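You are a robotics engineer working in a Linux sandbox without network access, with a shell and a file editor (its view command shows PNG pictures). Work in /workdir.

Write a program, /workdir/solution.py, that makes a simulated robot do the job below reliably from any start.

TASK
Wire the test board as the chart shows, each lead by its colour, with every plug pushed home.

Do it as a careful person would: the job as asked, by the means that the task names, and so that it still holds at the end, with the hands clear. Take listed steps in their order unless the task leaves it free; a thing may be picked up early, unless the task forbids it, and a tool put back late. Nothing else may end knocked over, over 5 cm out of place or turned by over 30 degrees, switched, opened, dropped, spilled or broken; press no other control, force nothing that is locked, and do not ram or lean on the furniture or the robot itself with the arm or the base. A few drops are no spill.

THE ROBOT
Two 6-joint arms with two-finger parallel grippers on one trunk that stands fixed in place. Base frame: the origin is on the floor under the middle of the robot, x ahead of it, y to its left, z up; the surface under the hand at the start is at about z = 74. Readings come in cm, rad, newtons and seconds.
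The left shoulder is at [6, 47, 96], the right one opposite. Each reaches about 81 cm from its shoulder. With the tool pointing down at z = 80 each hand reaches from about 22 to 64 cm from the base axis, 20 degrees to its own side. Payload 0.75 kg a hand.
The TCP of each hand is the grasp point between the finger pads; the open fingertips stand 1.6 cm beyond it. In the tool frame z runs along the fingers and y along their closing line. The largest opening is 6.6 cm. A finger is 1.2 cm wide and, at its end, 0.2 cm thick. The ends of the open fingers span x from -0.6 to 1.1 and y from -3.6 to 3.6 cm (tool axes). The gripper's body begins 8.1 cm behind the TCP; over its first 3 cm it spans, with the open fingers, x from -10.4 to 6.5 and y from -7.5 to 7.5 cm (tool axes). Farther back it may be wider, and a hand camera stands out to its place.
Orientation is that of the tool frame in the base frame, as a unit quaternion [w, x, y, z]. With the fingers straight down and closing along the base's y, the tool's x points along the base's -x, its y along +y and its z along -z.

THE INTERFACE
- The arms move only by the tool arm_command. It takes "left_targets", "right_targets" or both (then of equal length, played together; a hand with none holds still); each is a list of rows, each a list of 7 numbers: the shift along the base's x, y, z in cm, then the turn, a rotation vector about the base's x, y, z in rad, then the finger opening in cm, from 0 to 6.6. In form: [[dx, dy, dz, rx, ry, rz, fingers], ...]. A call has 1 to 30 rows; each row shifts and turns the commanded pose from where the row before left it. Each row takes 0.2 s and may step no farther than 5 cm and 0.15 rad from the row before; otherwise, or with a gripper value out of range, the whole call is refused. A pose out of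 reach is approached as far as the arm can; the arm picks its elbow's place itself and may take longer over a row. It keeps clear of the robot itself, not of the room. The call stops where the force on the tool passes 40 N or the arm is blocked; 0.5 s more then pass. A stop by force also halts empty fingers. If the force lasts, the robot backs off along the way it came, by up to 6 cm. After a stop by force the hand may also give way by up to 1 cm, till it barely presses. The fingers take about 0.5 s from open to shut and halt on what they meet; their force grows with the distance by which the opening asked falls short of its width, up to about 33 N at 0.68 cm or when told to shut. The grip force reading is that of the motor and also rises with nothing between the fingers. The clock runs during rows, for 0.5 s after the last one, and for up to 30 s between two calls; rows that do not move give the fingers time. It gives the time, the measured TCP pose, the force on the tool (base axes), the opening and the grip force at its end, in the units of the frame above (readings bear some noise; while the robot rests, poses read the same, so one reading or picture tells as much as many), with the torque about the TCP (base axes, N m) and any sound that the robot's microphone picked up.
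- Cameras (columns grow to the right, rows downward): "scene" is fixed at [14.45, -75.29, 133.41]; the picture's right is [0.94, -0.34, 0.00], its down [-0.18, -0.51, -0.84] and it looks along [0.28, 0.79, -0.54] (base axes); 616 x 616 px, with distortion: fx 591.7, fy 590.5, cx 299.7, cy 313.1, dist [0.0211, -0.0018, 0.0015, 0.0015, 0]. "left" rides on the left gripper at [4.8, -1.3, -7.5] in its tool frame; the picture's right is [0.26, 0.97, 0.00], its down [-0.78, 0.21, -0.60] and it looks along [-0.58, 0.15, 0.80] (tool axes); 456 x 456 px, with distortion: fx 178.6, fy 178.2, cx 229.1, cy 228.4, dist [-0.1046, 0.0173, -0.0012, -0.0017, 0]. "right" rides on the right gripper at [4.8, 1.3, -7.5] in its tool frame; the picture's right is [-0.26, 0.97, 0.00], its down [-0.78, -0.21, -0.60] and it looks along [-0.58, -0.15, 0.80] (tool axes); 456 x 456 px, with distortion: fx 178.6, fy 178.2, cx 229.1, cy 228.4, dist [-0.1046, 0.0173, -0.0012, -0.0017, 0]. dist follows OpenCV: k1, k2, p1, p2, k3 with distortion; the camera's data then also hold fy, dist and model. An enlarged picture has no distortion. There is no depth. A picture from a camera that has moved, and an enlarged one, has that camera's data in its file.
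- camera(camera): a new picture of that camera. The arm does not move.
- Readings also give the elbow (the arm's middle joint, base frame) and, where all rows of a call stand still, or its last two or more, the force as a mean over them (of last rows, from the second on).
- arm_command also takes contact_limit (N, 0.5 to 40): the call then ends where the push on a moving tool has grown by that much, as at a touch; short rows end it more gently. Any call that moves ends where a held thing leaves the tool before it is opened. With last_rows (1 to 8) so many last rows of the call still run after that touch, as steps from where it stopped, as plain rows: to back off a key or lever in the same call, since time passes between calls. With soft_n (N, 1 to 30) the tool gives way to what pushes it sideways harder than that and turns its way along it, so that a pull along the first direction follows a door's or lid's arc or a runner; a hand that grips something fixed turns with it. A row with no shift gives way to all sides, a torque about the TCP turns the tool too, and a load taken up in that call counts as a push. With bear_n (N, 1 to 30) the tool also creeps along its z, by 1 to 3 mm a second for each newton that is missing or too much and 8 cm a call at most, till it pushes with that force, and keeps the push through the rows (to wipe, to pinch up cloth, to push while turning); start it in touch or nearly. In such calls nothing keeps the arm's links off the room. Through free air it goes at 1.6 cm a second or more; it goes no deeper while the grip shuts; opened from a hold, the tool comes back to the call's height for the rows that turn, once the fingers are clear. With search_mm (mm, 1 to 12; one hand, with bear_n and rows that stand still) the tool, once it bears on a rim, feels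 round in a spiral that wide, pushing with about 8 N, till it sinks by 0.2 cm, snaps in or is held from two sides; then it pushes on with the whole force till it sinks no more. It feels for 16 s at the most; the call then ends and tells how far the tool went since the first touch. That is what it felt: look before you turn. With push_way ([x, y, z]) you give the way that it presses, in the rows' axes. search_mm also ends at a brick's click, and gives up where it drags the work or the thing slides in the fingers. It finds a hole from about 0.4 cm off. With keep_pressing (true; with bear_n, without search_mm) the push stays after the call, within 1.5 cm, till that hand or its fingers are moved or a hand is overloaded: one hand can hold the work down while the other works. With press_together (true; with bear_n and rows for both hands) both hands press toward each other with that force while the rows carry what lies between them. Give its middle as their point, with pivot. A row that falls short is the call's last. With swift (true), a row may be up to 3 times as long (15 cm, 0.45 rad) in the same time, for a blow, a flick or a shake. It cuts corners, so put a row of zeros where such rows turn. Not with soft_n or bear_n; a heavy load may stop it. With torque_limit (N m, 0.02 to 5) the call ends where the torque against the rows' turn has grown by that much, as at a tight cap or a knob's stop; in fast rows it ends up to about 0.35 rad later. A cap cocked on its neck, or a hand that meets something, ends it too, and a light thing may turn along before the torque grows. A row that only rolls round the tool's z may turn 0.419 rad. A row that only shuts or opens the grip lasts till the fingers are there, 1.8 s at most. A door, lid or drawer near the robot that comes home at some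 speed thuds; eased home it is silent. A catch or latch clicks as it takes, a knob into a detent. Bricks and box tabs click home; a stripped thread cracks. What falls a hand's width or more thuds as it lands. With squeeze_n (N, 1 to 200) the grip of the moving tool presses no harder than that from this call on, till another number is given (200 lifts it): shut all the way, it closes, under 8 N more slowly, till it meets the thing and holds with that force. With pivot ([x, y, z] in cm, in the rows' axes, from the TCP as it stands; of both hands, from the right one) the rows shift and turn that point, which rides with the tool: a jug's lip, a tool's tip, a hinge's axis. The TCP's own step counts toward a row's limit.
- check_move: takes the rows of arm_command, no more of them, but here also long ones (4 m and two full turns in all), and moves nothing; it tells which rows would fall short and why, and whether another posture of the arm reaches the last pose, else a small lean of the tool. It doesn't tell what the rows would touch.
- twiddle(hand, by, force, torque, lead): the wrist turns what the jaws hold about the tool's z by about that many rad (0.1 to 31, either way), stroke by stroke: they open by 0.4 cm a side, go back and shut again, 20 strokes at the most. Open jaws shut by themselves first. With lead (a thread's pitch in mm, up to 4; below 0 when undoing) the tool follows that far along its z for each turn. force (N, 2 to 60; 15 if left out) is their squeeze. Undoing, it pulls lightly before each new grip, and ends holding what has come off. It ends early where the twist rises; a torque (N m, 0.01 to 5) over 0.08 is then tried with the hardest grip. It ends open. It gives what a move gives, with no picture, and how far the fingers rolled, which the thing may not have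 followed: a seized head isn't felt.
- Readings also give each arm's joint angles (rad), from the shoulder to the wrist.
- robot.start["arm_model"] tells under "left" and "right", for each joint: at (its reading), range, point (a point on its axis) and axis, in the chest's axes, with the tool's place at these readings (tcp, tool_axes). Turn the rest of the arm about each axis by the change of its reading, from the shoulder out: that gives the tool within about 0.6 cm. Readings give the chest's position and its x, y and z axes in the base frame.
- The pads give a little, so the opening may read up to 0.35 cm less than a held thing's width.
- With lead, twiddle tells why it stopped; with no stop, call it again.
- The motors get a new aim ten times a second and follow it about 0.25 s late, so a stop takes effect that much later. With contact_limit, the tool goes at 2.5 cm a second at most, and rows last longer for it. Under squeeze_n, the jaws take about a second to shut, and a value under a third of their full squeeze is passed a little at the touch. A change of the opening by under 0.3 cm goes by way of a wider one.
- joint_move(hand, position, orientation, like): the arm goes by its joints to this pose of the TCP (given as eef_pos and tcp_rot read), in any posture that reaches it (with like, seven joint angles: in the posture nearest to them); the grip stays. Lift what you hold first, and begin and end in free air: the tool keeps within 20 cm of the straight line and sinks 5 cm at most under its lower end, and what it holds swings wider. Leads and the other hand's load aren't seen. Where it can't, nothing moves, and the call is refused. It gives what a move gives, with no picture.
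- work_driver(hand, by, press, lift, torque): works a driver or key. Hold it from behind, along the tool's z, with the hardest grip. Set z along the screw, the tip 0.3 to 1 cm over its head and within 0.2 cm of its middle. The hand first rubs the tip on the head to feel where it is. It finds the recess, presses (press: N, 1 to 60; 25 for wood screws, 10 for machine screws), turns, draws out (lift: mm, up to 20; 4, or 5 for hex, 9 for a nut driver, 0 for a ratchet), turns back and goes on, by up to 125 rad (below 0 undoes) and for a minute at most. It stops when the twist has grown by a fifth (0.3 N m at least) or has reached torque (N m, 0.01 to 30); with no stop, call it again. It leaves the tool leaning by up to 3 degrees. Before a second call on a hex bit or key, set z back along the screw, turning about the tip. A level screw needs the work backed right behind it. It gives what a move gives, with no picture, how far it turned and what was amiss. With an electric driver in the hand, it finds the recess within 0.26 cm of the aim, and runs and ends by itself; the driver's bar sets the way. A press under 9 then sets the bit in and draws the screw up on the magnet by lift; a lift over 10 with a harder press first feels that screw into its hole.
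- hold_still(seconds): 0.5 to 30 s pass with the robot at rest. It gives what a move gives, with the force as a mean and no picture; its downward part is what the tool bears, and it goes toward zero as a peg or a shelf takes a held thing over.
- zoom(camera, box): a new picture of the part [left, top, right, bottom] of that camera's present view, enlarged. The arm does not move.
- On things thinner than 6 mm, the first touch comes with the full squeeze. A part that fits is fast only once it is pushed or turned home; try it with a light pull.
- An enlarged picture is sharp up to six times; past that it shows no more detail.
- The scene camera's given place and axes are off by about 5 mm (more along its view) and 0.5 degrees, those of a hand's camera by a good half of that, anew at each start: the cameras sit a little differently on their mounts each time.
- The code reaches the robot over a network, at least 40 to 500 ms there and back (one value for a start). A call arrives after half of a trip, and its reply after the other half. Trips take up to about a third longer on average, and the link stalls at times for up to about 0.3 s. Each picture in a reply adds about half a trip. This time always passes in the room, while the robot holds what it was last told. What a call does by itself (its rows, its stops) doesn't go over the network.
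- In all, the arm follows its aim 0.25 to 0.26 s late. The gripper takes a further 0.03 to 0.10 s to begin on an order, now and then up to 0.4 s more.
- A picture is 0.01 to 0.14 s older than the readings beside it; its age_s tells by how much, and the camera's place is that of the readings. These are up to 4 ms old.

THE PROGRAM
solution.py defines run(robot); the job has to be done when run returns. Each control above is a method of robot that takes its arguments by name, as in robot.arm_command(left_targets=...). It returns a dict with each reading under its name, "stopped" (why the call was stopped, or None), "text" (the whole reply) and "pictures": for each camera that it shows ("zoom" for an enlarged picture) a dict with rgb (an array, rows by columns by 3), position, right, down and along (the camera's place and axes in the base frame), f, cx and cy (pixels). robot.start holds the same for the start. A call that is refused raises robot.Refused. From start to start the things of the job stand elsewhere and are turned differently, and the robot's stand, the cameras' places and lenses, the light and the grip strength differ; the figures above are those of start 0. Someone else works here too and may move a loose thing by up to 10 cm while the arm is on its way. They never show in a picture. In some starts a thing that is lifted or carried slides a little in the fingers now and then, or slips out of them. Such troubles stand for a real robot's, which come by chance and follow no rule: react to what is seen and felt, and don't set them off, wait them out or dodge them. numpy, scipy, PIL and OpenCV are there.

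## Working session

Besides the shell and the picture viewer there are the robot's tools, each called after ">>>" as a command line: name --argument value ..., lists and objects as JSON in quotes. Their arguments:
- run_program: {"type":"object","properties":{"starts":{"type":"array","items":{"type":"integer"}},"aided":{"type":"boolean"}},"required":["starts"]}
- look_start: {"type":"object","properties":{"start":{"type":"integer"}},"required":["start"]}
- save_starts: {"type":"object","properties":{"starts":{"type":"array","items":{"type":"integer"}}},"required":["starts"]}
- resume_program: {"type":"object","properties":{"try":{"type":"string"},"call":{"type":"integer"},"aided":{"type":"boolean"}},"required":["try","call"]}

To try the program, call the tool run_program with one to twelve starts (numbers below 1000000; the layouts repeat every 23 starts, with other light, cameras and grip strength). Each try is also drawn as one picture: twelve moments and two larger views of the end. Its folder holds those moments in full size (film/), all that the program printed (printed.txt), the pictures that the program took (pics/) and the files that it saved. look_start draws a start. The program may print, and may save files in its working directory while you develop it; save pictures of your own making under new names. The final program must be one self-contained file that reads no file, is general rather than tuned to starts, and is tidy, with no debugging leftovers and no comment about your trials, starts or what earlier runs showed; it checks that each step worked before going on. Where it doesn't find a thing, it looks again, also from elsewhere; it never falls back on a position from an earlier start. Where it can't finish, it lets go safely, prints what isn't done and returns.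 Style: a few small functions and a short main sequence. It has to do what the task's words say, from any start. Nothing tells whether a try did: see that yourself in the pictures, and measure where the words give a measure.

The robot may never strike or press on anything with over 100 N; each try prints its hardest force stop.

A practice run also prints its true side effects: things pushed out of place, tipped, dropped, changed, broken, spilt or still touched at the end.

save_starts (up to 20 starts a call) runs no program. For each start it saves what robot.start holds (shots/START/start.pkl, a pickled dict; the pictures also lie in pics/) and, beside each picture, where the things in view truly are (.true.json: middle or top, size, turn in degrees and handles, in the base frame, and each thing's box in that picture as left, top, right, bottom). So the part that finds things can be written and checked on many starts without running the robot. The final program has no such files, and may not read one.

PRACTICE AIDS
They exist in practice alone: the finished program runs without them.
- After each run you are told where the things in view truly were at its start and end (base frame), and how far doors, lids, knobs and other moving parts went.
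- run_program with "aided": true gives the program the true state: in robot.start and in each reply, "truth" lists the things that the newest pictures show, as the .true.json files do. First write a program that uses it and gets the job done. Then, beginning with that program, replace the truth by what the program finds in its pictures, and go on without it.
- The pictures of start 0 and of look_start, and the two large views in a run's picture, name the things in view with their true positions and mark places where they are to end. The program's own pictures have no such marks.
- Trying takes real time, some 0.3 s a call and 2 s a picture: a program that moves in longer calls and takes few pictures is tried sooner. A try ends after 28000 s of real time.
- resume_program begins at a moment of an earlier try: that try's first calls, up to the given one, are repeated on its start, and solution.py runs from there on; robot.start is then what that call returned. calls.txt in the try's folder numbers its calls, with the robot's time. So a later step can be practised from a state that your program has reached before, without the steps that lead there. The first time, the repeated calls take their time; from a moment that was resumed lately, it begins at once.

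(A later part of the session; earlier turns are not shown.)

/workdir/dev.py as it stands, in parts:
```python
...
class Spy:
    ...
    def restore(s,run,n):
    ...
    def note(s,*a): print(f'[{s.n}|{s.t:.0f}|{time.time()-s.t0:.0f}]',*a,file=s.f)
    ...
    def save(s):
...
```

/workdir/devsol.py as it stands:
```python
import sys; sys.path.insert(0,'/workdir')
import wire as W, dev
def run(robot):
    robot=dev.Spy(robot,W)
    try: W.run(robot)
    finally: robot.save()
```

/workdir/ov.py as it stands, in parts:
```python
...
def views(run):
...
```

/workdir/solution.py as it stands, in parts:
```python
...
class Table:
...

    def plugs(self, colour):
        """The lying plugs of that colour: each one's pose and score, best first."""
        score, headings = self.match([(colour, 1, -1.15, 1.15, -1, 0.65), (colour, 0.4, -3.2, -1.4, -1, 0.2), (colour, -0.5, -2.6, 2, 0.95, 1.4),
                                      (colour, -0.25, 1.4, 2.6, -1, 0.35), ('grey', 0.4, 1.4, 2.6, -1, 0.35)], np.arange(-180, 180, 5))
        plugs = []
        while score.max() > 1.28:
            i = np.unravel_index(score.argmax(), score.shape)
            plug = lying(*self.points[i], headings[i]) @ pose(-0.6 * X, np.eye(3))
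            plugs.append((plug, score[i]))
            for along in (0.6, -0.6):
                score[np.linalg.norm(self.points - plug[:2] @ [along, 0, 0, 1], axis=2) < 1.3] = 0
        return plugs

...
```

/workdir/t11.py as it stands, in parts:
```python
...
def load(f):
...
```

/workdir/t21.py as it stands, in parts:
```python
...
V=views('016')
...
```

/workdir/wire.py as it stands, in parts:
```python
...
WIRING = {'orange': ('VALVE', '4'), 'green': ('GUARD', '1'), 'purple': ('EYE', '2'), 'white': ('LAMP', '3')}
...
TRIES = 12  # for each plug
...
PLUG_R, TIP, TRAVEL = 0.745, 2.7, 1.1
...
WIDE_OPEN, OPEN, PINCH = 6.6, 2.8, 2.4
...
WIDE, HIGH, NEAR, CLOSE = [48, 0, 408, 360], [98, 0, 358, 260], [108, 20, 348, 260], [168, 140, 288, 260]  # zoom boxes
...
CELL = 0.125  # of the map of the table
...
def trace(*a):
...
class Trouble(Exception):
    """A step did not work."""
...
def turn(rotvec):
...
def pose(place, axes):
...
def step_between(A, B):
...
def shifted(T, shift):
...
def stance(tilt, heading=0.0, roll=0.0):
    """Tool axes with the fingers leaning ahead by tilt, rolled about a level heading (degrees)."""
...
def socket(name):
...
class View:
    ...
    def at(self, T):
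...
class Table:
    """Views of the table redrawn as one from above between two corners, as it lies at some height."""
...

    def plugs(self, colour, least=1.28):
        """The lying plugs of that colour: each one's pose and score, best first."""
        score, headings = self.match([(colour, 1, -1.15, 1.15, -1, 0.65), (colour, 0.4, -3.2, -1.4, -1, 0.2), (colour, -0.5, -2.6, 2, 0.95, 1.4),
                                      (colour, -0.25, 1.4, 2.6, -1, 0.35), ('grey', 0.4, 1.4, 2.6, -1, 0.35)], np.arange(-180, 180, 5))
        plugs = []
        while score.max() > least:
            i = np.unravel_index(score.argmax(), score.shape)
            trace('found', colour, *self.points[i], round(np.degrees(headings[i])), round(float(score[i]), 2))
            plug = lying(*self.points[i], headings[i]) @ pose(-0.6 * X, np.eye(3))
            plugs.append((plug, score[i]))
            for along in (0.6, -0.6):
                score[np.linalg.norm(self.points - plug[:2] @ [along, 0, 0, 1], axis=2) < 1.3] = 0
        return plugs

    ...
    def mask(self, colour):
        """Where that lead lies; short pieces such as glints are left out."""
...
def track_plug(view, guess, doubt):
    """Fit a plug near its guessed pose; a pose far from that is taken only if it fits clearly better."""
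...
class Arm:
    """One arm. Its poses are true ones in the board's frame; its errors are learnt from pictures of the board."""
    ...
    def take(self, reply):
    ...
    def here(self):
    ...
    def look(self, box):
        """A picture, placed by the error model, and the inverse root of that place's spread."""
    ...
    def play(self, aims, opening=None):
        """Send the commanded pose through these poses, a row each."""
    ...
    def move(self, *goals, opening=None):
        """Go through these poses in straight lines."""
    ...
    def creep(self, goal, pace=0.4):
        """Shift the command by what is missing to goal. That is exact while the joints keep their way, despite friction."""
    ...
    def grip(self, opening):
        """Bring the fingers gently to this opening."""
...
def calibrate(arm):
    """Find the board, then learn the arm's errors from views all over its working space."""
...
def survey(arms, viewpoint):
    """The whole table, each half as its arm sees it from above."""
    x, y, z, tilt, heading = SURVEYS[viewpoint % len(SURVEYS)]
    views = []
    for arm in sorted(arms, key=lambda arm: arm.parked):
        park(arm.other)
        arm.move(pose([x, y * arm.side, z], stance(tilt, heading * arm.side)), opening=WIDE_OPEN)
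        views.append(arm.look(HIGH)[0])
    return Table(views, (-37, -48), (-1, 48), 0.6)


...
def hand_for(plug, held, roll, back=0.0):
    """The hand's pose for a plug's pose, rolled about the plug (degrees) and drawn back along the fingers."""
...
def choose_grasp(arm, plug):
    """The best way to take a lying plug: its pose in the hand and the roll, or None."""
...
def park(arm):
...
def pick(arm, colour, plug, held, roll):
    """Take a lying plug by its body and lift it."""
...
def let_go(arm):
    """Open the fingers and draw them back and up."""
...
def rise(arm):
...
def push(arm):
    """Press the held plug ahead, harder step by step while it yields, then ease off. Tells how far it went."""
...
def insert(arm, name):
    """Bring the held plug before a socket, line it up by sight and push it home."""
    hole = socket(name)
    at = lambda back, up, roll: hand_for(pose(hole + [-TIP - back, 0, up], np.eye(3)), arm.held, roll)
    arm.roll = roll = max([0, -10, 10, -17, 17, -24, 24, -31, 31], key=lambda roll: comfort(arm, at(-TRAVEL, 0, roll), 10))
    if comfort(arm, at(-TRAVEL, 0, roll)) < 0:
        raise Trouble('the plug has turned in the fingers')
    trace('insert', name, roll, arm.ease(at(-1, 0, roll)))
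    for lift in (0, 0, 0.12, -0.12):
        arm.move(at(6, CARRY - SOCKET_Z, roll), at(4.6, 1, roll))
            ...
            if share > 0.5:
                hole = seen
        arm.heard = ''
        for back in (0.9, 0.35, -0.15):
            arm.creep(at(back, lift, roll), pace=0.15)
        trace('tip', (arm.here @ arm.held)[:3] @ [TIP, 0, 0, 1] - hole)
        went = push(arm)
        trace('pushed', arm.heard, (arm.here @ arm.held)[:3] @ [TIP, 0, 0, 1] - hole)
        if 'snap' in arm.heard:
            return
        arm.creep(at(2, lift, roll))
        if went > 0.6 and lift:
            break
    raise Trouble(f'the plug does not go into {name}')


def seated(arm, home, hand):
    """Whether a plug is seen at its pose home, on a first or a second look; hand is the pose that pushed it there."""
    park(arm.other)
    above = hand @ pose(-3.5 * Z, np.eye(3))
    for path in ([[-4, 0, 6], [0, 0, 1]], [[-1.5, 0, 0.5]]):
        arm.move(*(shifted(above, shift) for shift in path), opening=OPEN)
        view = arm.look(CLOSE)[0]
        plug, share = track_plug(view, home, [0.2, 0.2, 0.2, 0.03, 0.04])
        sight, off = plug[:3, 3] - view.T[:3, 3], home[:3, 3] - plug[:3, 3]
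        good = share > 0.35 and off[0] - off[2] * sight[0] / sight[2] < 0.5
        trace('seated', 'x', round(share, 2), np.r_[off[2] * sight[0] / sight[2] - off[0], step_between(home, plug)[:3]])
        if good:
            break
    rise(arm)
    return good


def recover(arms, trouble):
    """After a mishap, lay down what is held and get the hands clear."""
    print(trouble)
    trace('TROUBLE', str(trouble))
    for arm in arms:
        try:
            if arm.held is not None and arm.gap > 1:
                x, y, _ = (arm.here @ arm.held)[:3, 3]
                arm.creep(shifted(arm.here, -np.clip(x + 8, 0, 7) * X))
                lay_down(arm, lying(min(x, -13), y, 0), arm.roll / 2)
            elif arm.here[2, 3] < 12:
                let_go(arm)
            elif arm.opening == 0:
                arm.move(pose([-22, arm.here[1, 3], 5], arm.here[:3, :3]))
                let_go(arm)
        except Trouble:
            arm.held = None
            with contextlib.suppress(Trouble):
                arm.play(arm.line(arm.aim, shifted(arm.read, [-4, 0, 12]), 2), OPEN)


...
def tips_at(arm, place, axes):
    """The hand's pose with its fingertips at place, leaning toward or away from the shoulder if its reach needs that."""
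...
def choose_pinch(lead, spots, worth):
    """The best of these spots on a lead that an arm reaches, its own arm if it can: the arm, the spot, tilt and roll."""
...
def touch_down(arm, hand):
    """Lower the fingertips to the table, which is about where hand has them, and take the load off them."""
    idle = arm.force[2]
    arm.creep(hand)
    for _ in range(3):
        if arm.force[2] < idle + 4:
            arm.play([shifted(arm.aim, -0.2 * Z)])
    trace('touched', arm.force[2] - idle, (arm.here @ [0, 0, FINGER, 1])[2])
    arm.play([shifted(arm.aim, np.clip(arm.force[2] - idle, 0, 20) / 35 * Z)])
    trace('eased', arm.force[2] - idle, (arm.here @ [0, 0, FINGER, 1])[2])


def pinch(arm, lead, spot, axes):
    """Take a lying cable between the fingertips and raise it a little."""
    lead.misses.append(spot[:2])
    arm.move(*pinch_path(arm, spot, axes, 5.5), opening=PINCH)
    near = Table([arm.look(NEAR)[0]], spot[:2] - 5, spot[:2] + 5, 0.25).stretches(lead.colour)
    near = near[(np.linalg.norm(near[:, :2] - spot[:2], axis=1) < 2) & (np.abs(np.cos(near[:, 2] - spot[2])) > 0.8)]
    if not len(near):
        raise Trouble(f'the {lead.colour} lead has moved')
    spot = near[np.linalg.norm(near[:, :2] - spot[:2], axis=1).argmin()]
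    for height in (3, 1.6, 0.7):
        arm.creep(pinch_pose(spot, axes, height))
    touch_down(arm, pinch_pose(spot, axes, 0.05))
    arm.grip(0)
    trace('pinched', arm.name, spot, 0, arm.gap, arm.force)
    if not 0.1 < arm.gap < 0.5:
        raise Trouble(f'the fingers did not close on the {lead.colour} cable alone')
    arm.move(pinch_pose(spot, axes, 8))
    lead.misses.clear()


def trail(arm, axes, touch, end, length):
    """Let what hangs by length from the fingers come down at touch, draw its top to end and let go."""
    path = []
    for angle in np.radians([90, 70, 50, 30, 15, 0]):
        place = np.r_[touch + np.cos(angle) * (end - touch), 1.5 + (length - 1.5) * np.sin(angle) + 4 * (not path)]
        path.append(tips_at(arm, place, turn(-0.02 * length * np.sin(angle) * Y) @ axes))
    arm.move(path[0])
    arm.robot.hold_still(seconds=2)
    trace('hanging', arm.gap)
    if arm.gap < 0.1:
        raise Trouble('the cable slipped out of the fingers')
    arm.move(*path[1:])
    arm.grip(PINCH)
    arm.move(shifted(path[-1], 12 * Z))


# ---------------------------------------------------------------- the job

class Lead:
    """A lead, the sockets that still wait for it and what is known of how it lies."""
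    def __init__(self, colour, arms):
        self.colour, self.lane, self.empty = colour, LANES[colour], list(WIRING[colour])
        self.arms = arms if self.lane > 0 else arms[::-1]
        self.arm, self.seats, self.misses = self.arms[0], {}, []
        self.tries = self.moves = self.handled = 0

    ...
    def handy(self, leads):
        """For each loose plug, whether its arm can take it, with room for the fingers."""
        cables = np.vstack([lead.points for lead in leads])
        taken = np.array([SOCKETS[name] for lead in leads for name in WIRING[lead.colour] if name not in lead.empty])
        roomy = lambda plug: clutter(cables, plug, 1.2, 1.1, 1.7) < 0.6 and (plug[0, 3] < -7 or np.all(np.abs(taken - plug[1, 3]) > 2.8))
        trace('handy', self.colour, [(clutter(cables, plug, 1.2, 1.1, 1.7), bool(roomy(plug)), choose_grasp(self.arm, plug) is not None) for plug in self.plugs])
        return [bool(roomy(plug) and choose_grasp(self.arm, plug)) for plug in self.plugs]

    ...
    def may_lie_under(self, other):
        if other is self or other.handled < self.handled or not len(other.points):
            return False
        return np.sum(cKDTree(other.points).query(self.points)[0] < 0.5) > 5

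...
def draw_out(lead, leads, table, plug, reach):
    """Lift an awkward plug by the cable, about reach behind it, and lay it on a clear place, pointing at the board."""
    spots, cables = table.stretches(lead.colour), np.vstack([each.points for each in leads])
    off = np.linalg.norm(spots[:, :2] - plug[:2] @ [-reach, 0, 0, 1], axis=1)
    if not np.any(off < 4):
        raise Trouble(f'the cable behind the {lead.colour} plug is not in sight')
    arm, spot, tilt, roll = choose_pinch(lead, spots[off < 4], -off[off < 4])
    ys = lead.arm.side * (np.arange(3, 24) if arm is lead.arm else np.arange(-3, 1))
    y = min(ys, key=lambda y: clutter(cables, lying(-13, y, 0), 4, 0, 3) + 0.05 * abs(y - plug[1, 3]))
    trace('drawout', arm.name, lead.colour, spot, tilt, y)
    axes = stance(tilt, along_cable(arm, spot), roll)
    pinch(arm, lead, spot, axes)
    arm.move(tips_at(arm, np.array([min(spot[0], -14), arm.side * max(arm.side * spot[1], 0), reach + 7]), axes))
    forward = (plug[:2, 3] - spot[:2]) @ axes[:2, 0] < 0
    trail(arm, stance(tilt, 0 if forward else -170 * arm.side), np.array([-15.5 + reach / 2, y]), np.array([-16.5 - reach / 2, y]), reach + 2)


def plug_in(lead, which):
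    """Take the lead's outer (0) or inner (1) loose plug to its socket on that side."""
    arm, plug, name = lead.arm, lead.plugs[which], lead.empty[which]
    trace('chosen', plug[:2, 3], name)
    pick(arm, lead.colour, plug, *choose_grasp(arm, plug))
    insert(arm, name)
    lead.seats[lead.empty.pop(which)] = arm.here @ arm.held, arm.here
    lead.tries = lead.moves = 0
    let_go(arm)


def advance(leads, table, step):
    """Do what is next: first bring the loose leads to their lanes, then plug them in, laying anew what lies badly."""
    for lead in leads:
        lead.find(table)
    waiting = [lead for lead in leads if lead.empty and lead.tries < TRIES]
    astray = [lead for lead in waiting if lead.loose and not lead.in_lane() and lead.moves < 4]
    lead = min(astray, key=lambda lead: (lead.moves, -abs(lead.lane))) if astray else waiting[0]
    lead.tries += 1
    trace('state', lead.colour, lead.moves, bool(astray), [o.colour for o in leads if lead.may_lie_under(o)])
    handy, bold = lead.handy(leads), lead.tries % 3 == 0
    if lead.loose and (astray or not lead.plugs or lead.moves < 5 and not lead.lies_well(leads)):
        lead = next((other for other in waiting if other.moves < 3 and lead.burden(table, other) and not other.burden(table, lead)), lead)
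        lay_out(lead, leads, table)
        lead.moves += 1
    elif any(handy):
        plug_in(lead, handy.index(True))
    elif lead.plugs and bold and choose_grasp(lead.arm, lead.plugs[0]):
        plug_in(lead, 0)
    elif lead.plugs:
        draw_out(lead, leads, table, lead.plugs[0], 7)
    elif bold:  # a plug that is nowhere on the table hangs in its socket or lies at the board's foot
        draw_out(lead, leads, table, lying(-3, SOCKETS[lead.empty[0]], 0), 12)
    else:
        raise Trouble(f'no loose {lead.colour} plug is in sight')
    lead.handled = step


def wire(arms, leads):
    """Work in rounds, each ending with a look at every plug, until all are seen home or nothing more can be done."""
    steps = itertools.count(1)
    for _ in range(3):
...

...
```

View /workdir/pics/m.png

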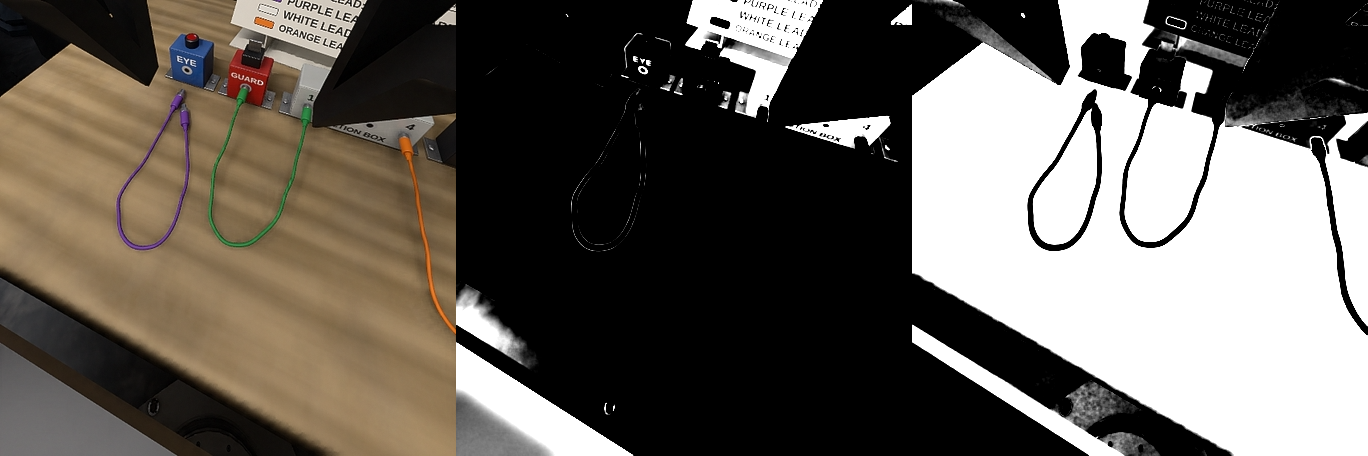

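```bash
cd /workdir && cat > t28.py <<'E'
from ov import *
from wire import *
import re
for d in sorted(glob.glob('runs/028*')):
    run=d.split('/')[1]; V=views(run); T=open(d+'/notes.txt').read()
    n=[int(m[1]) for m in re.finditer(r'\[(\d+)\|\d+\|\d+\] state (\w+)',T)][0]
    vs=[V[k] for k in sorted(k for k in V if k<=n)[-2:]]
    t=Table(vs,(-40,-60),(-1,60),0.0); w=t.maps['wood']>0.5
    xs=t.points[:,0,0]; ys=t.points[0,:,1]
    edge=[xs[np.nonzero(~w[:int(16/CELL),np.abs(ys-y).argmin()])[0].max(initial=0)] for y in (-30,-15,15,30)]
    row=w[np.abs(xs+20).argmin()]
    print(run,edge,ys[row].min(),ys[row].max(),[round(float(t.points[t.mask(c)][:,0].min()),1) for c in ('green','purple','orange')])
E
python t28.py; python - <<'E'
import json,glob
j=json.load(open(sorted(glob.glob('/workdir/shots/0/pics/*scene*.true.json')+glob.glob('/workdir/shots/0/*scene*.true.json'))[0]))
print(str(j)[:600])
E
```

```text
028_start23 [np.float64(-29.75), np.float64(-29.875), np.float64(-33.5), np.float64(-25.5)] -59.5 59.875 [-30.9, -27.0, -33.1]
028_start24 [np.float64(-33.25), np.float64(-33.25), np.float64(-33.375), np.float64(-28.0)] -59.25 59.375 [-28.5, -35.8, -33.2]
028_start27 [np.float64(-33.375), np.float64(-33.375), np.float64(-33.375), np.float64(-29.0)] -60.0 59.25 [-26.9, -29.6, -32.8]
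028_start29 [np.float64(-33.125), np.float64(-24.25), np.float64(-33.375), np.float64(-33.375)] -59.625 59.375 [-30.6, -27.5, -25.5]
028_start34 [np.float64(-29.0), np.float64(-32.875), np.float64(-24.125), np.float64(-33.5)] -60.0 58.875 [-33.6, -32.9, -27.2]
028_start37 [np.float64(-33.125), np.float64(-24.125), np.float64(-33.375), np.float64(-33.375)] -60.0 59.375 [-32.5, -28.1, -25.8]
028_start39 [np.float64(-33.125), np.float64(-28.125), np.float64(-24.125), np.float64(-33.375)] -59.5 59.375 [-28.5, -33.5, -26.5]
028_start40 [np.float64(-33.25), np.float64(-33.375), np.float64(-25.625), np.float64(-33.25)] -60.0 59.375 [-25.9, -27.0, -26.4]
028_start41 [np.float64(-32.75), np.float64(-33.25), np.float64(-33.25), np.float64(-33.25)] -60.0 59.5 [-27.6, -26.4, -30.8]
028_start43 [np.float64(-33.25), np.float64(-30.5), np.float64(-30.125), np.float64(-33.25)] -59.875 59.75 [-28.6, -30.5, -28.5]
028_start44 [np.float64(-33.25), np.float64(-33.25), np.float64(-24.125), np.float64(-33.375)] -60.0 59.5 [-27.2, -26.5, -29.4]
028_start45 [np.float64(-33.375), np.float64(-33.375), np.float64(-27.375), np.float64(-32.25)] -60.0 59.75 [-26.9, -33.1, -27.8]
{'time_s': 0.0, 'things': [{'name': 'green lead', 'centre': [31.2, -15.7, 74.3], 'corners': [[41.7, -18.5, 74.7], [40.5, -10.0, 74.7], [23.4, -14.2, 74.2], [24.3, -19.1, 74.2]], 'top_z': 74.7, 'box': [201, 380, 338, 454]}, {'name': 'green plug', 'centre': [42.9, -9.6, 74.7], 'size': [1.4, 1.4, 5.4], 'yaw': -82.0, 'tilt': 90, 'foot_top_z': [74.0, 75.4], 'box': [307, 369, 339, 384]}, {'name': 'green plug', 'centre': [44.2, -18.2, 74.7], 'size': [1.4, 1.4, 5.4], 'yaw': -82.0, 'tilt': 90, 'foot_top_z': [74.0, 75.4], 'box': [336, 402, 370, 418]}, {'name': 'purple lead', 'centre': [34.6, 27.3, 74.3]
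```

```bash
cd /workdir && cp wire.py wire_v7.py && python - <<'E'
s=open('wire.py').read()
def rep(a,b):
    global s
    assert s.count(a)==1,(s.count(a),a)
    s=s.replace(a,b)
rep("return Table(views, (-37, -48), (-1, 48), 0.6)","return Table(views, (-33, -48), (-1, 48), 0.6)")
rep("def plugs(self, colour, least=1.28):","def plugs(self, colour):")
rep("while score.max() > least:","while score.max() > 1.28:")
rep('''    """Bring the held plug before a socket, line it up by sight and push it home."""''',
    '''    """Bring the held plug before a socket, line it up by sight and push it home. Tells its pose there and the hand's."""''')
rep('''        if 'snap' in arm.heard:
            return
''','''        if 'snap' in arm.heard:
            return pose(hole + (TRAVEL - TIP) * X, np.eye(3)), at(-TRAVEL, 0, roll)
''')
a=s.index("def seated(arm, home, hand):"); b=s.index("def recover(")
s=s[:a]+'''def stands_out(arm, home, hand):
    """How far a plug is seen short of its pose home, on a first or a second look; hand is the pose that holds it there."""
    above, out = hand @ pose(-3.5 * Z, np.eye(3)), np.inf
    for path in ([[-4, 0, 6], [0, 0, 1]], [[-1.5, 0, 0.5]]):
        arm.move(*(shifted(above, shift) for shift in path), opening=OPEN)
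        view = arm.look(CLOSE)[0]
        plug, share = track_plug(view, home, [0.2, 0.2, 0.2, 0.03, 0.04])
        sight, off = plug[:3, 3] - view.T[:3, 3], home[:3, 3] - plug[:3, 3]
        trace('seated', 'x', round(share, 2), np.r_[off[2] * sight[0] / sight[2] - off[0], step_between(home, plug)[:3]])
        if share > 0.35:
            out = min(out, off[0] - off[2] * sight[0] / sight[2])
        if out < 0.3:
            break
    return out


def seated(arm, home, hand):
    """Whether a plug is home. One that stands out a little is taken again and pushed."""
    park(arm.other)
    out = stands_out(arm, home, hand)
    if 0.3 <= out < TRAVEL:
        for back in (3.4, 2.1, 0.9, 0):
            arm.creep(shifted(hand, -out * X) @ pose(-back * Z, np.eye(3)))
        arm.grip(0)
        arm.heard = ''
        push(arm)
        let_go(arm)
        out = stands_out(arm, home, hand)
    rise(arm)
    return out < 0.5


'''+s[b:]
rep('''    arm.play([shifted(arm.aim, np.clip(arm.force[2] - idle, 0, 20) / 35 * Z)])
''','''    for slack in (0, 7):
        if arm.force[2] > idle + slack:
            arm.play([shifted(arm.aim, min(arm.force[2] - idle, 20) / 35 * Z)])
''')
a=s.index("    path = []\n    for angle in np.radians([90, 70"); b=s.index("# ---------------------------------------------------------------- the job")
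s=s[:a]+'''    at = lambda part, height, lean: tips_at(arm, np.r_[touch + part * (end - touch), height], turn(-0.02 * length * lean * Y) @ axes)
    arm.move(at(0.5, length + 4, 0.7))
    arm.take(arm.robot.hold_still(seconds=2))
    trace('hanging', arm.gap)
    if arm.gap < 0.1:
        raise Trouble('the cable slipped out of the fingers')
    path = [at(np.cos(a), 1.5 + (length - 1.5) * np.sin(a), np.sin(a)) for a in np.radians([70, 50, 30, 15, 0])]
    arm.move(at(0, length + 4, 1), *path)
    arm.grip(PINCH)
    arm.move(shifted(path[-1], 12 * Z))


'''+s[b:]
rep("self.tries = self.moves = self.handled = 0","self.tries = self.moves = self.fumbles = self.handled = 0")
rep('''        return [bool(roomy(plug) and choose_grasp(self.arm, plug)) for plug in self.plugs]''',
    '''        return [bool(self.fumbles < 3 and roomy(plug) and choose_grasp(self.arm, plug)) for plug in self.plugs]''')
rep(".query(self.points)[0] < 0.5) > 5",".query(self.points)[0] < 0.7) > 5")
rep('''    lead.misses.clear()
''','''    lead.misses, lead.fumbles = [], 0
''')
rep('''    pick(arm, lead.colour, plug, *choose_grasp(arm, plug))
    insert(arm, name)
    lead.seats[lead.empty.pop(which)] = arm.here @ arm.held, arm.here
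    lead.tries = lead.moves = 0
''','''    lead.fumbles += 1
    pick(arm, lead.colour, plug, *choose_grasp(arm, plug))
    lead.seats[name] = insert(arm, name)
    lead.empty.remove(name)
    lead.tries = lead.moves = lead.fumbles = 0
''')
rep("    handy, bold = lead.handy(leads), lead.tries % 3 == 0\n","    handy = lead.handy(leads)\n")
rep("elif lead.plugs and bold and choose_grasp","elif lead.plugs and lead.tries % 6 == 0 and choose_grasp")
rep("    elif bold:  #","    elif lead.tries % 3 == 0:  #")
rep('''    if not np.any(off < 4):
''','''    near = off < 0.6 * reach
    if not near.any():
''')
rep("choose_pinch(lead, spots[off < 4], -off[off < 4])","choose_pinch(lead, spots[near], -off[near])")
open('wire.py','w').write(s)
E
cat dev.py; cat rp.py; cp devsol.py solution.py; python -c "import wire"
```

```text
import pickle, numpy as np, cv2, time, glob, copy
np.set_printoptions(precision=2, suppress=True, linewidth=200)
SKIP=('left','right','chest','t:','stops so far')
class Spy:
    def __init__(s, robot, mod):
        s.r=robot; s.start=robot.start; s.Refused=robot.Refused; s.n=0; s.t0=time.time(); s.truth=robot.start.get('truth'); s.t=0
        s.f=open('notes.txt','w',buffering=1); s.ev=[]; mod.trace=s.trace; s.mod=mod; s.arms=[]; s.states={}; s.log=[]
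        pickle.dump(robot.start,open('start.pkl','wb'))
        init=mod.Arm.__init__
        def new(a,*k): init(a,*k); s.arms.append(a)
        mod.Arm.__init__=new
    def snap(s):
        s.states[s.n]=[{k:copy.deepcopy(v) for k,v in a.__dict__.items() if k not in('robot','reply','other')} for a in s.arms]
    def restore(s,run,n):
        st=pickle.load(open(glob.glob(f'/workdir/runs/{run}*/states.pkl')[0],'rb'))[n]; s.n=n
        for d in st:
            a=s.mod.Arm.__new__(s.mod.Arm); a.__dict__.update(d); a.robot=s; s.arms.append(a)
        s.arms[0].other,s.arms[1].other=s.arms[1],s.arms[0]
        return s.arms
    def __getattr__(s,name):
        def call(**kw):
            s.snap()
            r=getattr(s.r,name)(**kw); s.n+=1
            if name=='check_move' and 'every' not in r['text']: s.note('check',r['text'][:150])
            s.t=r.get('t',s.t)
            if r.get('truth'): s.truth=r['truth']
            s.last=r
            s.log.append((s.n,name,kw,{k:v for k,v in r.items() if k!='pictures'}))
            extra=[l for l in r['text'].split('\n') if not l.startswith(SKIP) and 'times; it has' not in l and l!=r.get('stopped')]
            if name=='arm_command':
                h='left' if 'left_targets' in kw else 'right'
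                opts={k:np.round(v,2) for k,v in kw.items() if 'targets' not in k}
                if opts or extra or r['stopped']: s.note('  call',s.n,h,opts,'F',r[h+'_wrist_force'],'gap',r[h+'_finger_gap'],r['stopped'],extra)
            return r
        return call
    def note(s,*a): print(f'[{s.n}|{s.t:.0f}|{time.time()-s.t0:.0f}]',*a,file=s.f)
    def trace(s,kind,*a):
        if kind in('board','plugfit','keep'):
            s.ev.append((kind,s.n,a)); return
        if kind=='survey': s.colour=a[1]
        if kind=='state': s.colour=a[0]
        if kind in('layout','drawout'): s.colour=a[1]
        if kind in('survey','lying','held','pushed','tip','hanging'): a=a+('T',s.plugs(getattr(s,'colour','zz')))
        if kind=='found': return
        s.note(kind,*[(np.r_[v[:3],np.degrees(v[3:])] if isinstance(v,np.ndarray) and v.shape==(6,) else v) for v in a])
    def plugs(s,c): return [(*np.round(np.array(t['centre'])-s.arms[0].errors[6:9],1).tolist(),int(t['yaw']+90),t['tilt']) for t in s.truth or [] if c+' plug' in t['name']]
    def save(s):
        s.snap()
        for k,v in (('ev',s.ev),('states',s.states),('log',s.log)): pickle.dump(v,open(k+'.pkl','wb'))


def inject(spy,W,plugs=4,cables=1,p=0.05,q=0.04):
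    """Practice only: drop what is held at random moments."""
    rng=np.random.default_rng(int(abs(sum(spy.start['left_eef_pos'])+sum(spy.start['right_eef_pos']))*1000)+int(spy.start['pictures']['scene']['rgb'].sum()))
    play=W.Arm.play; left={'plug':plugs,'cable':cables}
    def new(a,aims,opening=None):
        play(a,aims,opening)
        kind='plug' if a.held is not None else 'cable' if a.opening==0 and 0.1<a.gap<0.5 else None
        if kind and left[kind] and 'snap' not in (a.heard if kind=='plug' and (a.here@a.held)[0,3]>-2.2 else '') and rng.random()<(p if kind=='plug' else q):
            left[kind]-=1; spy.note('DROP',kind,np.round((a.here@a.held if kind=='plug' else a.here)[:3,3],1))
            a.send([[0]*6+[g] for g in (2.2,2.2,2.2,2.2,2.2,0,0,0)])
            play(a,[])
    W.Arm.play=new
import sys,glob,re
for d in sorted(glob.glob(f'/workdir/runs/{sys.argv[1]}*')):
    L=open(d+'/notes.txt').read().split('\n'); out=[]; sv={}; z=lambda x:x.lstrip('0')
    for l in L:
        m=re.match(r'\[(\d+)\|(\d+)\|(\d+)\] (\S*) ?(.*)',l)
        if not m: continue
        n,t,w,k,r=m.groups(); r0=r.split(' T [')[0].strip(); sq=lambda s:re.sub(r'\s+',' ',s).replace(', ',',').replace('[ ','[').replace('np.float64','')
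        if k=='survey': sv[r0.split()[0]]=re.sub(r'(\d)\.\d(?=,)',r'\1',sq(r0.split(None,1)[1]))
        if k=='state': out.append(f'\n  {n} {sq(r0)} {sv[r0.split()[0]]}')
        if k=='handy' and not out[-1].startswith('unhandy') and ('False' in r0 or any(float(x)>=.6 for x in re.findall(r'[\d.]+(?=\)?,)',sq(r0)))): out.append('unhandy'+sq(r0.split(None,1)[1]))
        if k in('layout','drawout'): out.append(k.upper()+' '+re.sub(r'(\d\.\d)\d',r'\1',sq(r0)))
        if k=='widths': out.append('w%s'%min(eval(r0) or [9]))
        if k=='DROP': out.append(f'DROP@{n} '+sq(r0))
        if k=='check': out.append('c')
        if k=='touched': out.append('t%.0f'%float(r0.split()[0]))
        if k=='eased': out.append('e%.0f'%float(r0.split()[0]))
        if k=='pinched': out.append('p'+r0.split(']')[1].split()[1])
        if k=='chosen': out.append(r0.split()[-1])
        if k=='lying': out.append('L'+z(r0.split()[0]))
        if k=='gripped': out.append('g'+r0.split()[0])
        if k=='held': out.append('h'+z(r0.split()[0])+'/'+r0.split(' pitch')[0].split()[-1].split('.')[0])
        if k=='hole' and float(r0.split()[0])<.5: out.append('o'+z(r0.split()[0]))
        if k=='insert': out.append('r'+r0.split()[1])
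        if k=='push': last=r0
        if k=='pushed': out.append(('OK' if 'snap' in r0 else f'MISS@{n}')+'('+' '.join(last.split()[:2])+')')
        if k=='TROUBLE': out.append(f'TROUBLE@{n} '+r0[:95])
        if k=='seated': out.append(('\n  ' if not out[-1].strip().startswith('S') else '')+'S'+z(r0.split()[1])+'/'+r0.split('[')[1].split()[0])
    print(d.split('/')[-1],'calls',n,'t',t,'wall',w,' '.join(out))
```

```bash
cd /workdir && python - <<'E'
s=open('wire.py').read()
a=s.index("def wire(arms, leads):")
s=s[:a]+'''def work(arms, leads, steps):
    """Look at the table and do what is next, while a plug is left that has not used up its tries."""
    mishaps = 0
    while any(lead.empty and lead.tries < TRIES for lead in leads) and mishaps < 2 * TRIES:
        try:
            advance(leads, survey(arms, mishaps), next(steps))
            mishaps = 0
        except Trouble as trouble:
            mishaps += 1
            recover(arms, trouble)


def wire(arms, leads):
    """Work in rounds, each ending with a look at every plug. Tells whether all were seen home."""
    steps = itertools.count(1)
    for _ in range(3):
        work(arms, leads, steps)
        try:
            for lead in leads:
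                lead.tries = lead.moves = 0
                lead.empty = [name for name in WIRING[lead.colour] if name not in lead.seats or not seated(lead.arm, *lead.seats[name])]
            if not any(lead.empty for lead in leads):
                return True
        except Trouble as trouble:
            recover(arms, trouble)
    return False


def run(robot):
    arms = left, right = Arm(robot, 'left'), Arm(robot, 'right')
    left.other, right.other = right, left
    leads, done = [Lead(colour, arms) for colour in WIRING], False
    try:
        for arm in arms:
            calibrate(arm)
        done = wire(arms, leads)
    except Trouble as trouble:
        recover(arms, trouble)
    for arm in arms:
        with contextlib.suppress(Trouble):
            park(arm)
    missing = ', '.join(f'{lead.colour} into {name}' for lead in leads for name in lead.empty)
    print('All plugs are home.' if done else f'Not done: {missing or "the last look at the plugs"}.')
'''
open('wire.py','w').write(s)
E
tail -22 runs/028_start43/notes.txt | cut -c1-200; grep -h "insert" runs/028_start43/notes.txt | cut -c1-60; tail -3 runs/028_start43/calls.txt | cut -c1-200;  tail -12 runs/028_start45/notes.txt | cut -c1-200
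```

```text
[553|1015|1752] held 0.59 [ 0.25 -0.08  1.33] 17.4 pitch -0.8 T [(-4.3, -2.2, 4.5, 0, 92), (-1.8, -29.6, 4.7, 0, 90)]
[553|1015|1752] hole 1.0 [-0.08  0.06  0.06]
[554|1019|1760] creep right [-0.06 -0.05 -0.03  0.04  0.15 -0.33] [48, 53, 58, -14, 56, 53]
[555|1021|1765] creep right [ 0.01 -0.04 -0.12 -0.05  0.17 -0.47] [47, 54, 56, -14, 57, 52]
[556|1022|1769] creep right [-0.11  0.01  0.02 -0.23  0.2   0.08] [47, 54, 54, -14, 58, 51]
[556|1022|1769] tip [0.03 0.01 0.01] T [(-2.7, -2.1, 4.7, 0, 91), (-1.8, -29.6, 4.7, 0, 90)]
[557|1024|1773] push 0.11 -5.7 
[558|1025|1776] push 0.29 0.2 
[559|1027|1780] push 0.41 1.7 
[560|1028|1784] push 0.59 7.9 
[561|1030|1788]   call 561 right {} F [-31.4, -22.3, 2.6] gap 1.37 None ['heard: snap']
[561|1030|1788] push 0.92 15.8 snap
[562|1032|1794] pushed snap [0.92 0.05 0.02] T [(-1.8, -2.1, 4.7, 0, 91), (-1.8, -29.6, 4.7, 0, 90)]
[564|1036|1803] creep right [ 0.1   0.06 -1.69 -0.86  0.55  0.09] [47, 54, 52, -14, 61, 50]
[567|1040|1813] seated x 0.55 [-0.47 -0.22  0.13 -0.24]
[570|1046|1820] seated x 0.7 [-0.26 -0.05 -0.05 -0.2 ]
[574|1055|1828] seated x 0.85 [-0.13 -0.19  0.02  0.05]
[577|1060|1833] seated x 0.78 [-0.08  0.08 -0.04 -0.14]
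[580|1065|1838] seated x 0.88 [-0.03 -0.16 -0.05  0.12]
[583|1071|1844] seated x 0.67 [-0.02  0.11  0.2  -0.11]
[587|1080|1853] seated x 0.88 [ 0.02 -0.21  0.01  0.21]
[590|1085|1859] seated x 0.7 [-0.   -0.1  -0.03  0.13]
[206|424|733] insert VALVE 0 12.654334169223741
[246|491|844] insert 4 0 26.830625324103494
[282|551|939] insert GUARD 0 23.35211688148567
[321|620|1049] insert 1 0 17.578691097273616
[381|733|1225] insert EYE 0 10.065833957104486
[409|782|1308] insert EYE 0 11.121039467152881
[448|843|1415] insert 2 -17 18.823294748578604
[484|905|1525] insert LAMP -10 11.24038359141748
[534|986|1660] insert 3 0 19.176753750360366
590 1085.7 s zoom
591 1087.8 s arm_command
592 1090.8 s arm_command
[850|1614|2605] survey  orange [] T [(-1.6, -13.5, 0.5, -14, 90), (-1.6, -16.4, 1.7, 6, 54)]
[850|1614|2605] survey  green [] T [(-1.6, 18.5, 4.4, 0, 89), (-1.6, 7.5, 4.3, 0, 90)]
[850|1614|2606] survey  purple [] T [(-2.3, 2.8, 4.0, 174, 96), (-1.6, 29.9, 4.3, 183, 89)]
[850|1614|2606] survey  white [] T [(-1.6, -30.0, 4.2, 180, 92), (-1.6, -2.5, 4.2, 179, 92)]
[850|1614|2606] state purple 0 False []
[850|1614|2606] handy purple []
[850|1614|2607] TROUBLE the cable behind the purple plug is not in sight
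[853|1623|2616] seated x 0.8 [-0.13 -0.13  0.   -0.  ]
[856|1627|2621] seated x 0.74 [-0.06  0.1   0.02 -0.14]
[859|1632|2627] seated x 0.86 [-0.18 -0.13 -0.07 -0.06]
[863|1640|2635] seated x 0.7 [-0.22 -0.26  0.06  0.04]
[866|1645|2640] seated x 0.77 [ 0.01 -0.21  0.03  0.24]
```

```bash
cd /workdir && cat > solution.py <<'E'
import sys; sys.path.insert(0,'/workdir')
import wire as W, dev, numpy as np
def run(robot):
    robot=dev.Spy(robot,W); arms=tuple(robot.restore('028_start43',592))
    try:
        for a in arms: a.parked=True
        for name,arm,roll in [('VALVE',1,0),('4',1,0),('2',0,-17)]:
            home=W.pose(W.socket(name)+(W.TRAVEL-W.TIP)*W.X,np.eye(3)); hand=W.hand_for(home,W.pose(W.GRIP,W.stance(30).T),roll); a=arms[arm]
            if name!='VALVE':
                W.park(a.other); W.stands_out(a,home,hand)
                for back in (3.4,2.1,.9,0): a.creep(hand@W.pose(-back*W.Z,np.eye(3)))
                a.grip(0); a.creep(W.shifted(a.here,-0.9*W.X),pace=.15); robot.note('pulled',a.here[:3,3]-hand[:3,3],a.force); W.let_go(a)
            robot.note(name,W.seated(a,home,hand), [(t['name'],t['centre']) for t in robot.truth if 'plug' in t['name']])
        for a in arms: W.park(a)
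    finally: robot.save()
E
```

```text
(no output)
```

>>> resume_program --try "028_start43" --call 592 --aided true

```text
start 43: the program ran to its end; ended at 1224 s after 71 calls; force stops 0; side effects: none; picture: runs/029_start43/film.png
truly, at the start (base frame, cm): green lead middle [33.2, -6.9, 74.3]; green plug middle [46.4, -7.6, 74.7], turned -112.0 degrees; green plug middle [43.1, -15.5, 74.7], turned -112.0 degrees; purple lead middle [31.2, 14.2, 74.4]; purple plug middle [42.3, 21.8, 74.7], turned -73.0 degrees; purple plug middle [43.7, 14.9, 74.7], turned -67.0 degrees; white lead middle [30.5, -19.9, 74.3]; white plug middle [43.4, -22.6, 74.7], turned -121.0 degrees; white plug middle [39.0, -30.0, 74.7], turned -121.0 degrees; orange lead middle [33.4, 4.9, 74.5]; orange plug middle [45.6, 9.0, 74.7], turned -93.0 degrees; orange plug middle [46.2, 0.5, 74.7], turned -88.0 degrees
truly, at the end (base frame, cm): green lead middle [39.7, 10.3, 76.2]; green plug middle [51.9, 4.5, 78.5], turned -90.0 degrees; purple lead middle [41.4, 13.4, 76.9]; purple plug middle [51.9, 27.0, 78.5], turned -90.0 degrees; purple plug middle [51.8, -0.3, 78.5], turned -94.0 degrees; white lead middle [41.7, -19.3, 76.2]; white plug middle [51.9, -5.5, 78.5], turned -90.0 degrees; white plug middle [51.9, -33.0, 78.5], turned -90.0 degrees; orange lead middle [42.5, -10.4, 77.9]; orange plug middle [51.5, -21.4, 78.5], turned 87.0 degrees; orange plug middle [51.8, -10.5, 78.4], turned 90.0 degrees
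```

```bash
cd /workdir && grep -v creep runs/029_start43/notes.txt | cut -c1-420
```

```text
[594|1094|6] seated x 0.66 [-0.25 -0.67  0.17  0.39]
[595|1098|9] VALVE True [('green plug', [51.9, 15.5, 78.5]), ('green plug', [51.9, 4.5, 78.5]), ('purple plug', [51.9, 27.0, 78.5]), ('purple plug', [51.8, -0.4, 78.5]), ('white plug', [51.9, -5.5, 78.5]), ('white plug', [51.9, -33.0, 78.5]), ('orange plug', [51.5, -21.4, 78.5]), ('orange plug', [51.8, -10.5, 78.4])]
[597|1100|13] seated x 0.76 [-0.31 -0.05 -0.03 -0.23]
[599|1102|17] seated x 0.64 [-0.36 -0.16 -0.02 -0.14]
[605|1116|28] pulled [0.19 0.1  0.01] [16.5 13.3  0.5]
[610|1124|35] seated x 0.72 [-0.38 -0.14 -0.03 -0.22]
[612|1125|37] seated x 0.66 [-0.41 -0.11 -0.05 -0.22]
[618|1136|47] push 0.0 2.7 
[619|1138|48] push 0.01 4.6 
[620|1139|50] push 0.03 7.0 
[621|1141|51] push 0.04 14.4 
[627|1150|60] seated x 0.73 [-0.33 -0.1  -0.01 -0.21]
[629|1152|65] seated x 0.55 [-0.35 -0.12 -0.03 -0.16]
[630|1156|67] 4 True [('green plug', [51.9, 15.5, 78.5]), ('green plug', [51.9, 4.5, 78.5]), ('purple plug', [51.9, 27.0, 78.5]), ('purple plug', [51.8, -0.4, 78.5]), ('white plug', [51.9, -5.5, 78.5]), ('white plug', [51.9, -33.0, 78.5]), ('orange plug', [51.5, -21.4, 78.5]), ('orange plug', [51.8, -10.5, 78.4])]
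[633|1163|74] seated x 0.8 [-0.25 -0.34  0.19  0.08]
[639|1174|85] pulled [-0.03  0.13 -0.09] [ 16.2 -16.6   0.3]
[644|1183|95] seated x 0.82 [-0.37 -0.39  0.19  0.02]
[646|1185|99] seated x 0.51 [-0.33 -0.17  0.19 -0.1 ]
[652|1203|118] push -0.0 -2.7 
[653|1205|120] push 0.01 9.3 
[654|1206|122] push 0.05 10.1 
[655|1208|125] push 0.16 7.7 
[661|1218|139] seated x 0.8 [-0.26 -0.33  0.2   0.06]
[662|1221|141] 2 True [('green plug', [51.9, 15.5, 78.5]), ('green plug', [51.9, 4.5, 78.5]), ('purple plug', [51.9, 27.0, 78.5]), ('purple plug', [51.8, -0.3, 78.5]), ('white plug', [51.9, -5.5, 78.5]), ('white plug', [51.9, -33.0, 78.5]), ('orange plug', [51.5, -21.4, 78.5]), ('orange plug', [51.8, -10.5, 78.4])]
```

```bash
cd /workdir && grep -E "^\[(2[0-9][0-9])\|.*(hole|push|tip|insert)" runs/028_start43/notes.txt | cut -c1-150 | head -32; python - <<'E'
import pickle
log=pickle.load(open('/workdir/runs/028_start43/log.pkl','rb'))
last=None
for n,name,kw,r in log:
    t=[(tuple(x['centre']),x['yaw'],x['tilt']) for x in r.get('truth') or [] if 'orange plug' in x['name'] and abs(x['centre'][1]+21.5)<1 and x['centre'][2]>77]
    if t and t!=last: print(n,t); last=t
E
```

```text
[206|424|733] insert VALVE 0 12.654334169223741
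[209|427|745] hole 0.85 [-0.1   0.    0.21]
[211|430|751] hole 0.83 [-0.1   0.02  0.18]
[213|432|757] hole 0.75 [-0.08  0.01  0.19]
[216|438|768] tip [ 0.14 -0.06 -0.08] T [(-2.8, -18.1, 4.8, 179, 88), (-6.6, -9.5, 0.9, 176, 90)]
[217|439|770] push 0.04 0.4 
[218|440|771] push 0.18 -2.3 
[219|442|774] push 0.28 4.7 
[220|443|776] push 0.39 3.1 
[221|444|778] push 0.49 5.3 
[222|445|780] push 0.61 10.6 
[223|446|782] push 0.88 11.5 
[224|448|785] push 1.1 15.1 snap
[225|450|787] pushed snap [ 1.16 -0.05 -0.02] T [(-1.8, -18.1, 4.8, 180, 87), (-6.6, -9.4, 0.9, 177, 90)]
[246|491|844] insert 4 0 26.830625324103494
[249|494|852] hole 1.0 [ 0.1  -0.02  0.04]
[251|496|856] hole 1.0 [ 0.1  -0.02  0.04]
[253|498|861] hole 0.79 [0.06 0.01 0.04]
[256|504|871] tip [-0.01 -0.02 -0.03] T [(-1.8, -18.1, 4.8, 180, 88), (-2.8, -7.1, 4.7, 180, 89)]
[257|505|874] push 0.14 1.8 
[258|507|876] push 0.44 5.8 
[259|508|879] push 0.55 8.7 
[260|510|881] push 0.67 13.6 
[261|511|884] push 0.94 9.6 snap
[262|513|886] pushed snap [ 0.91 -0.03 -0.05] T [(-1.8, -18.1, 4.8, 180, 88), (-1.9, -7.1, 4.8, 179, 89)]
[282|551|939] insert GUARD 0 23.35211688148567
[285|555|950] hole 1.0 [-0.18  0.04  0.14]
[287|557|955] hole 0.82 [-0.15  0.04  0.12]
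[289|559|960] hole 0.65 [-0.13  0.03  0.13]
[292|565|970] tip [ 0.2  -0.02 -0.04] T [(-2.7, 18.9, 4.7, 0, 89), (-6.3, 9.7, 0.9, 10, 90)]
[293|566|973] push 0.06 -3.2 
[294|567|975] push 0.09 2.0 
130 [((32.4, -20.8, 82.7), 108.0, 3)]
207 [((45.7, -22.0, 79.6), 91.0, 90)]
208 [((47.5, -21.5, 78.5), 90.0, 90)]
210 [((48.2, -21.3, 78.6), 90.0, 90)]
212 [((49.0, -21.4, 78.6), 90.0, 90)]
213 [((49.0, -21.4, 78.5), 90.0, 90)]
214 [((49.7, -21.5, 78.6), 90.0, 90)]
215 [((50.3, -21.5, 78.7), 90.0, 90)]
216 [((50.9, -21.5, 78.6), 89.0, 88)]
218 [((51.0, -21.5, 78.6), 89.0, 88)]
219 [((51.1, -21.5, 78.6), 90.0, 88)]
220 [((51.2, -21.5, 78.6), 90.0, 88)]
221 [((51.3, -21.5, 78.6), 90.0, 87)]
222 [((51.4, -21.5, 78.6), 90.0, 87)]
223 [((51.7, -21.5, 78.6), 90.0, 87)]
224 [((51.9, -21.5, 78.6), 90.0, 87)]
243 [((51.9, -21.5, 78.6), 90.0, 88)]
535 [((51.8, -21.2, 78.6), 81.0, 88)]
536 [((51.8, -21.1, 78.5), 79.0, 89)]
538 [((51.8, -21.0, 78.5), 78.0, 89)]
540 [((51.8, -21.0, 78.5), 77.0, 89)]
542 [((51.8, -21.0, 78.5), 76.0, 89)]
544 [((51.8, -20.9, 78.5), 75.0, 89)]
546 [((51.7, -21.0, 78.5), 77.0, 89)]
547 [((51.7, -21.2, 78.5), 82.0, 90)]
548 [((51.7, -21.1, 78.5), 80.0, 89)]
550 [((51.7, -21.1, 78.5), 79.0, 89)]
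552 [((51.7, -21.0, 78.5), 78.0, 89)]
554 [((51.7, -21.0, 78.5), 77.0, 89)]
556 [((51.7, -20.9, 78.5), 76.0, 89)]
557 [((51.7, -20.9, 78.5), 75.0, 89)]
561 [((51.7, -20.9, 78.5), 74.0, 89)]
562 [((51.7, -20.9, 78.5), 75.0, 89)]
563 [((51.6, -21.1, 78.5), 79.0, 89)]
565 [((51.6, -21.3, 78.6), 84.0, 88)]
566 [((51.5, -21.4, 78.5), 87.0, 89)]
```

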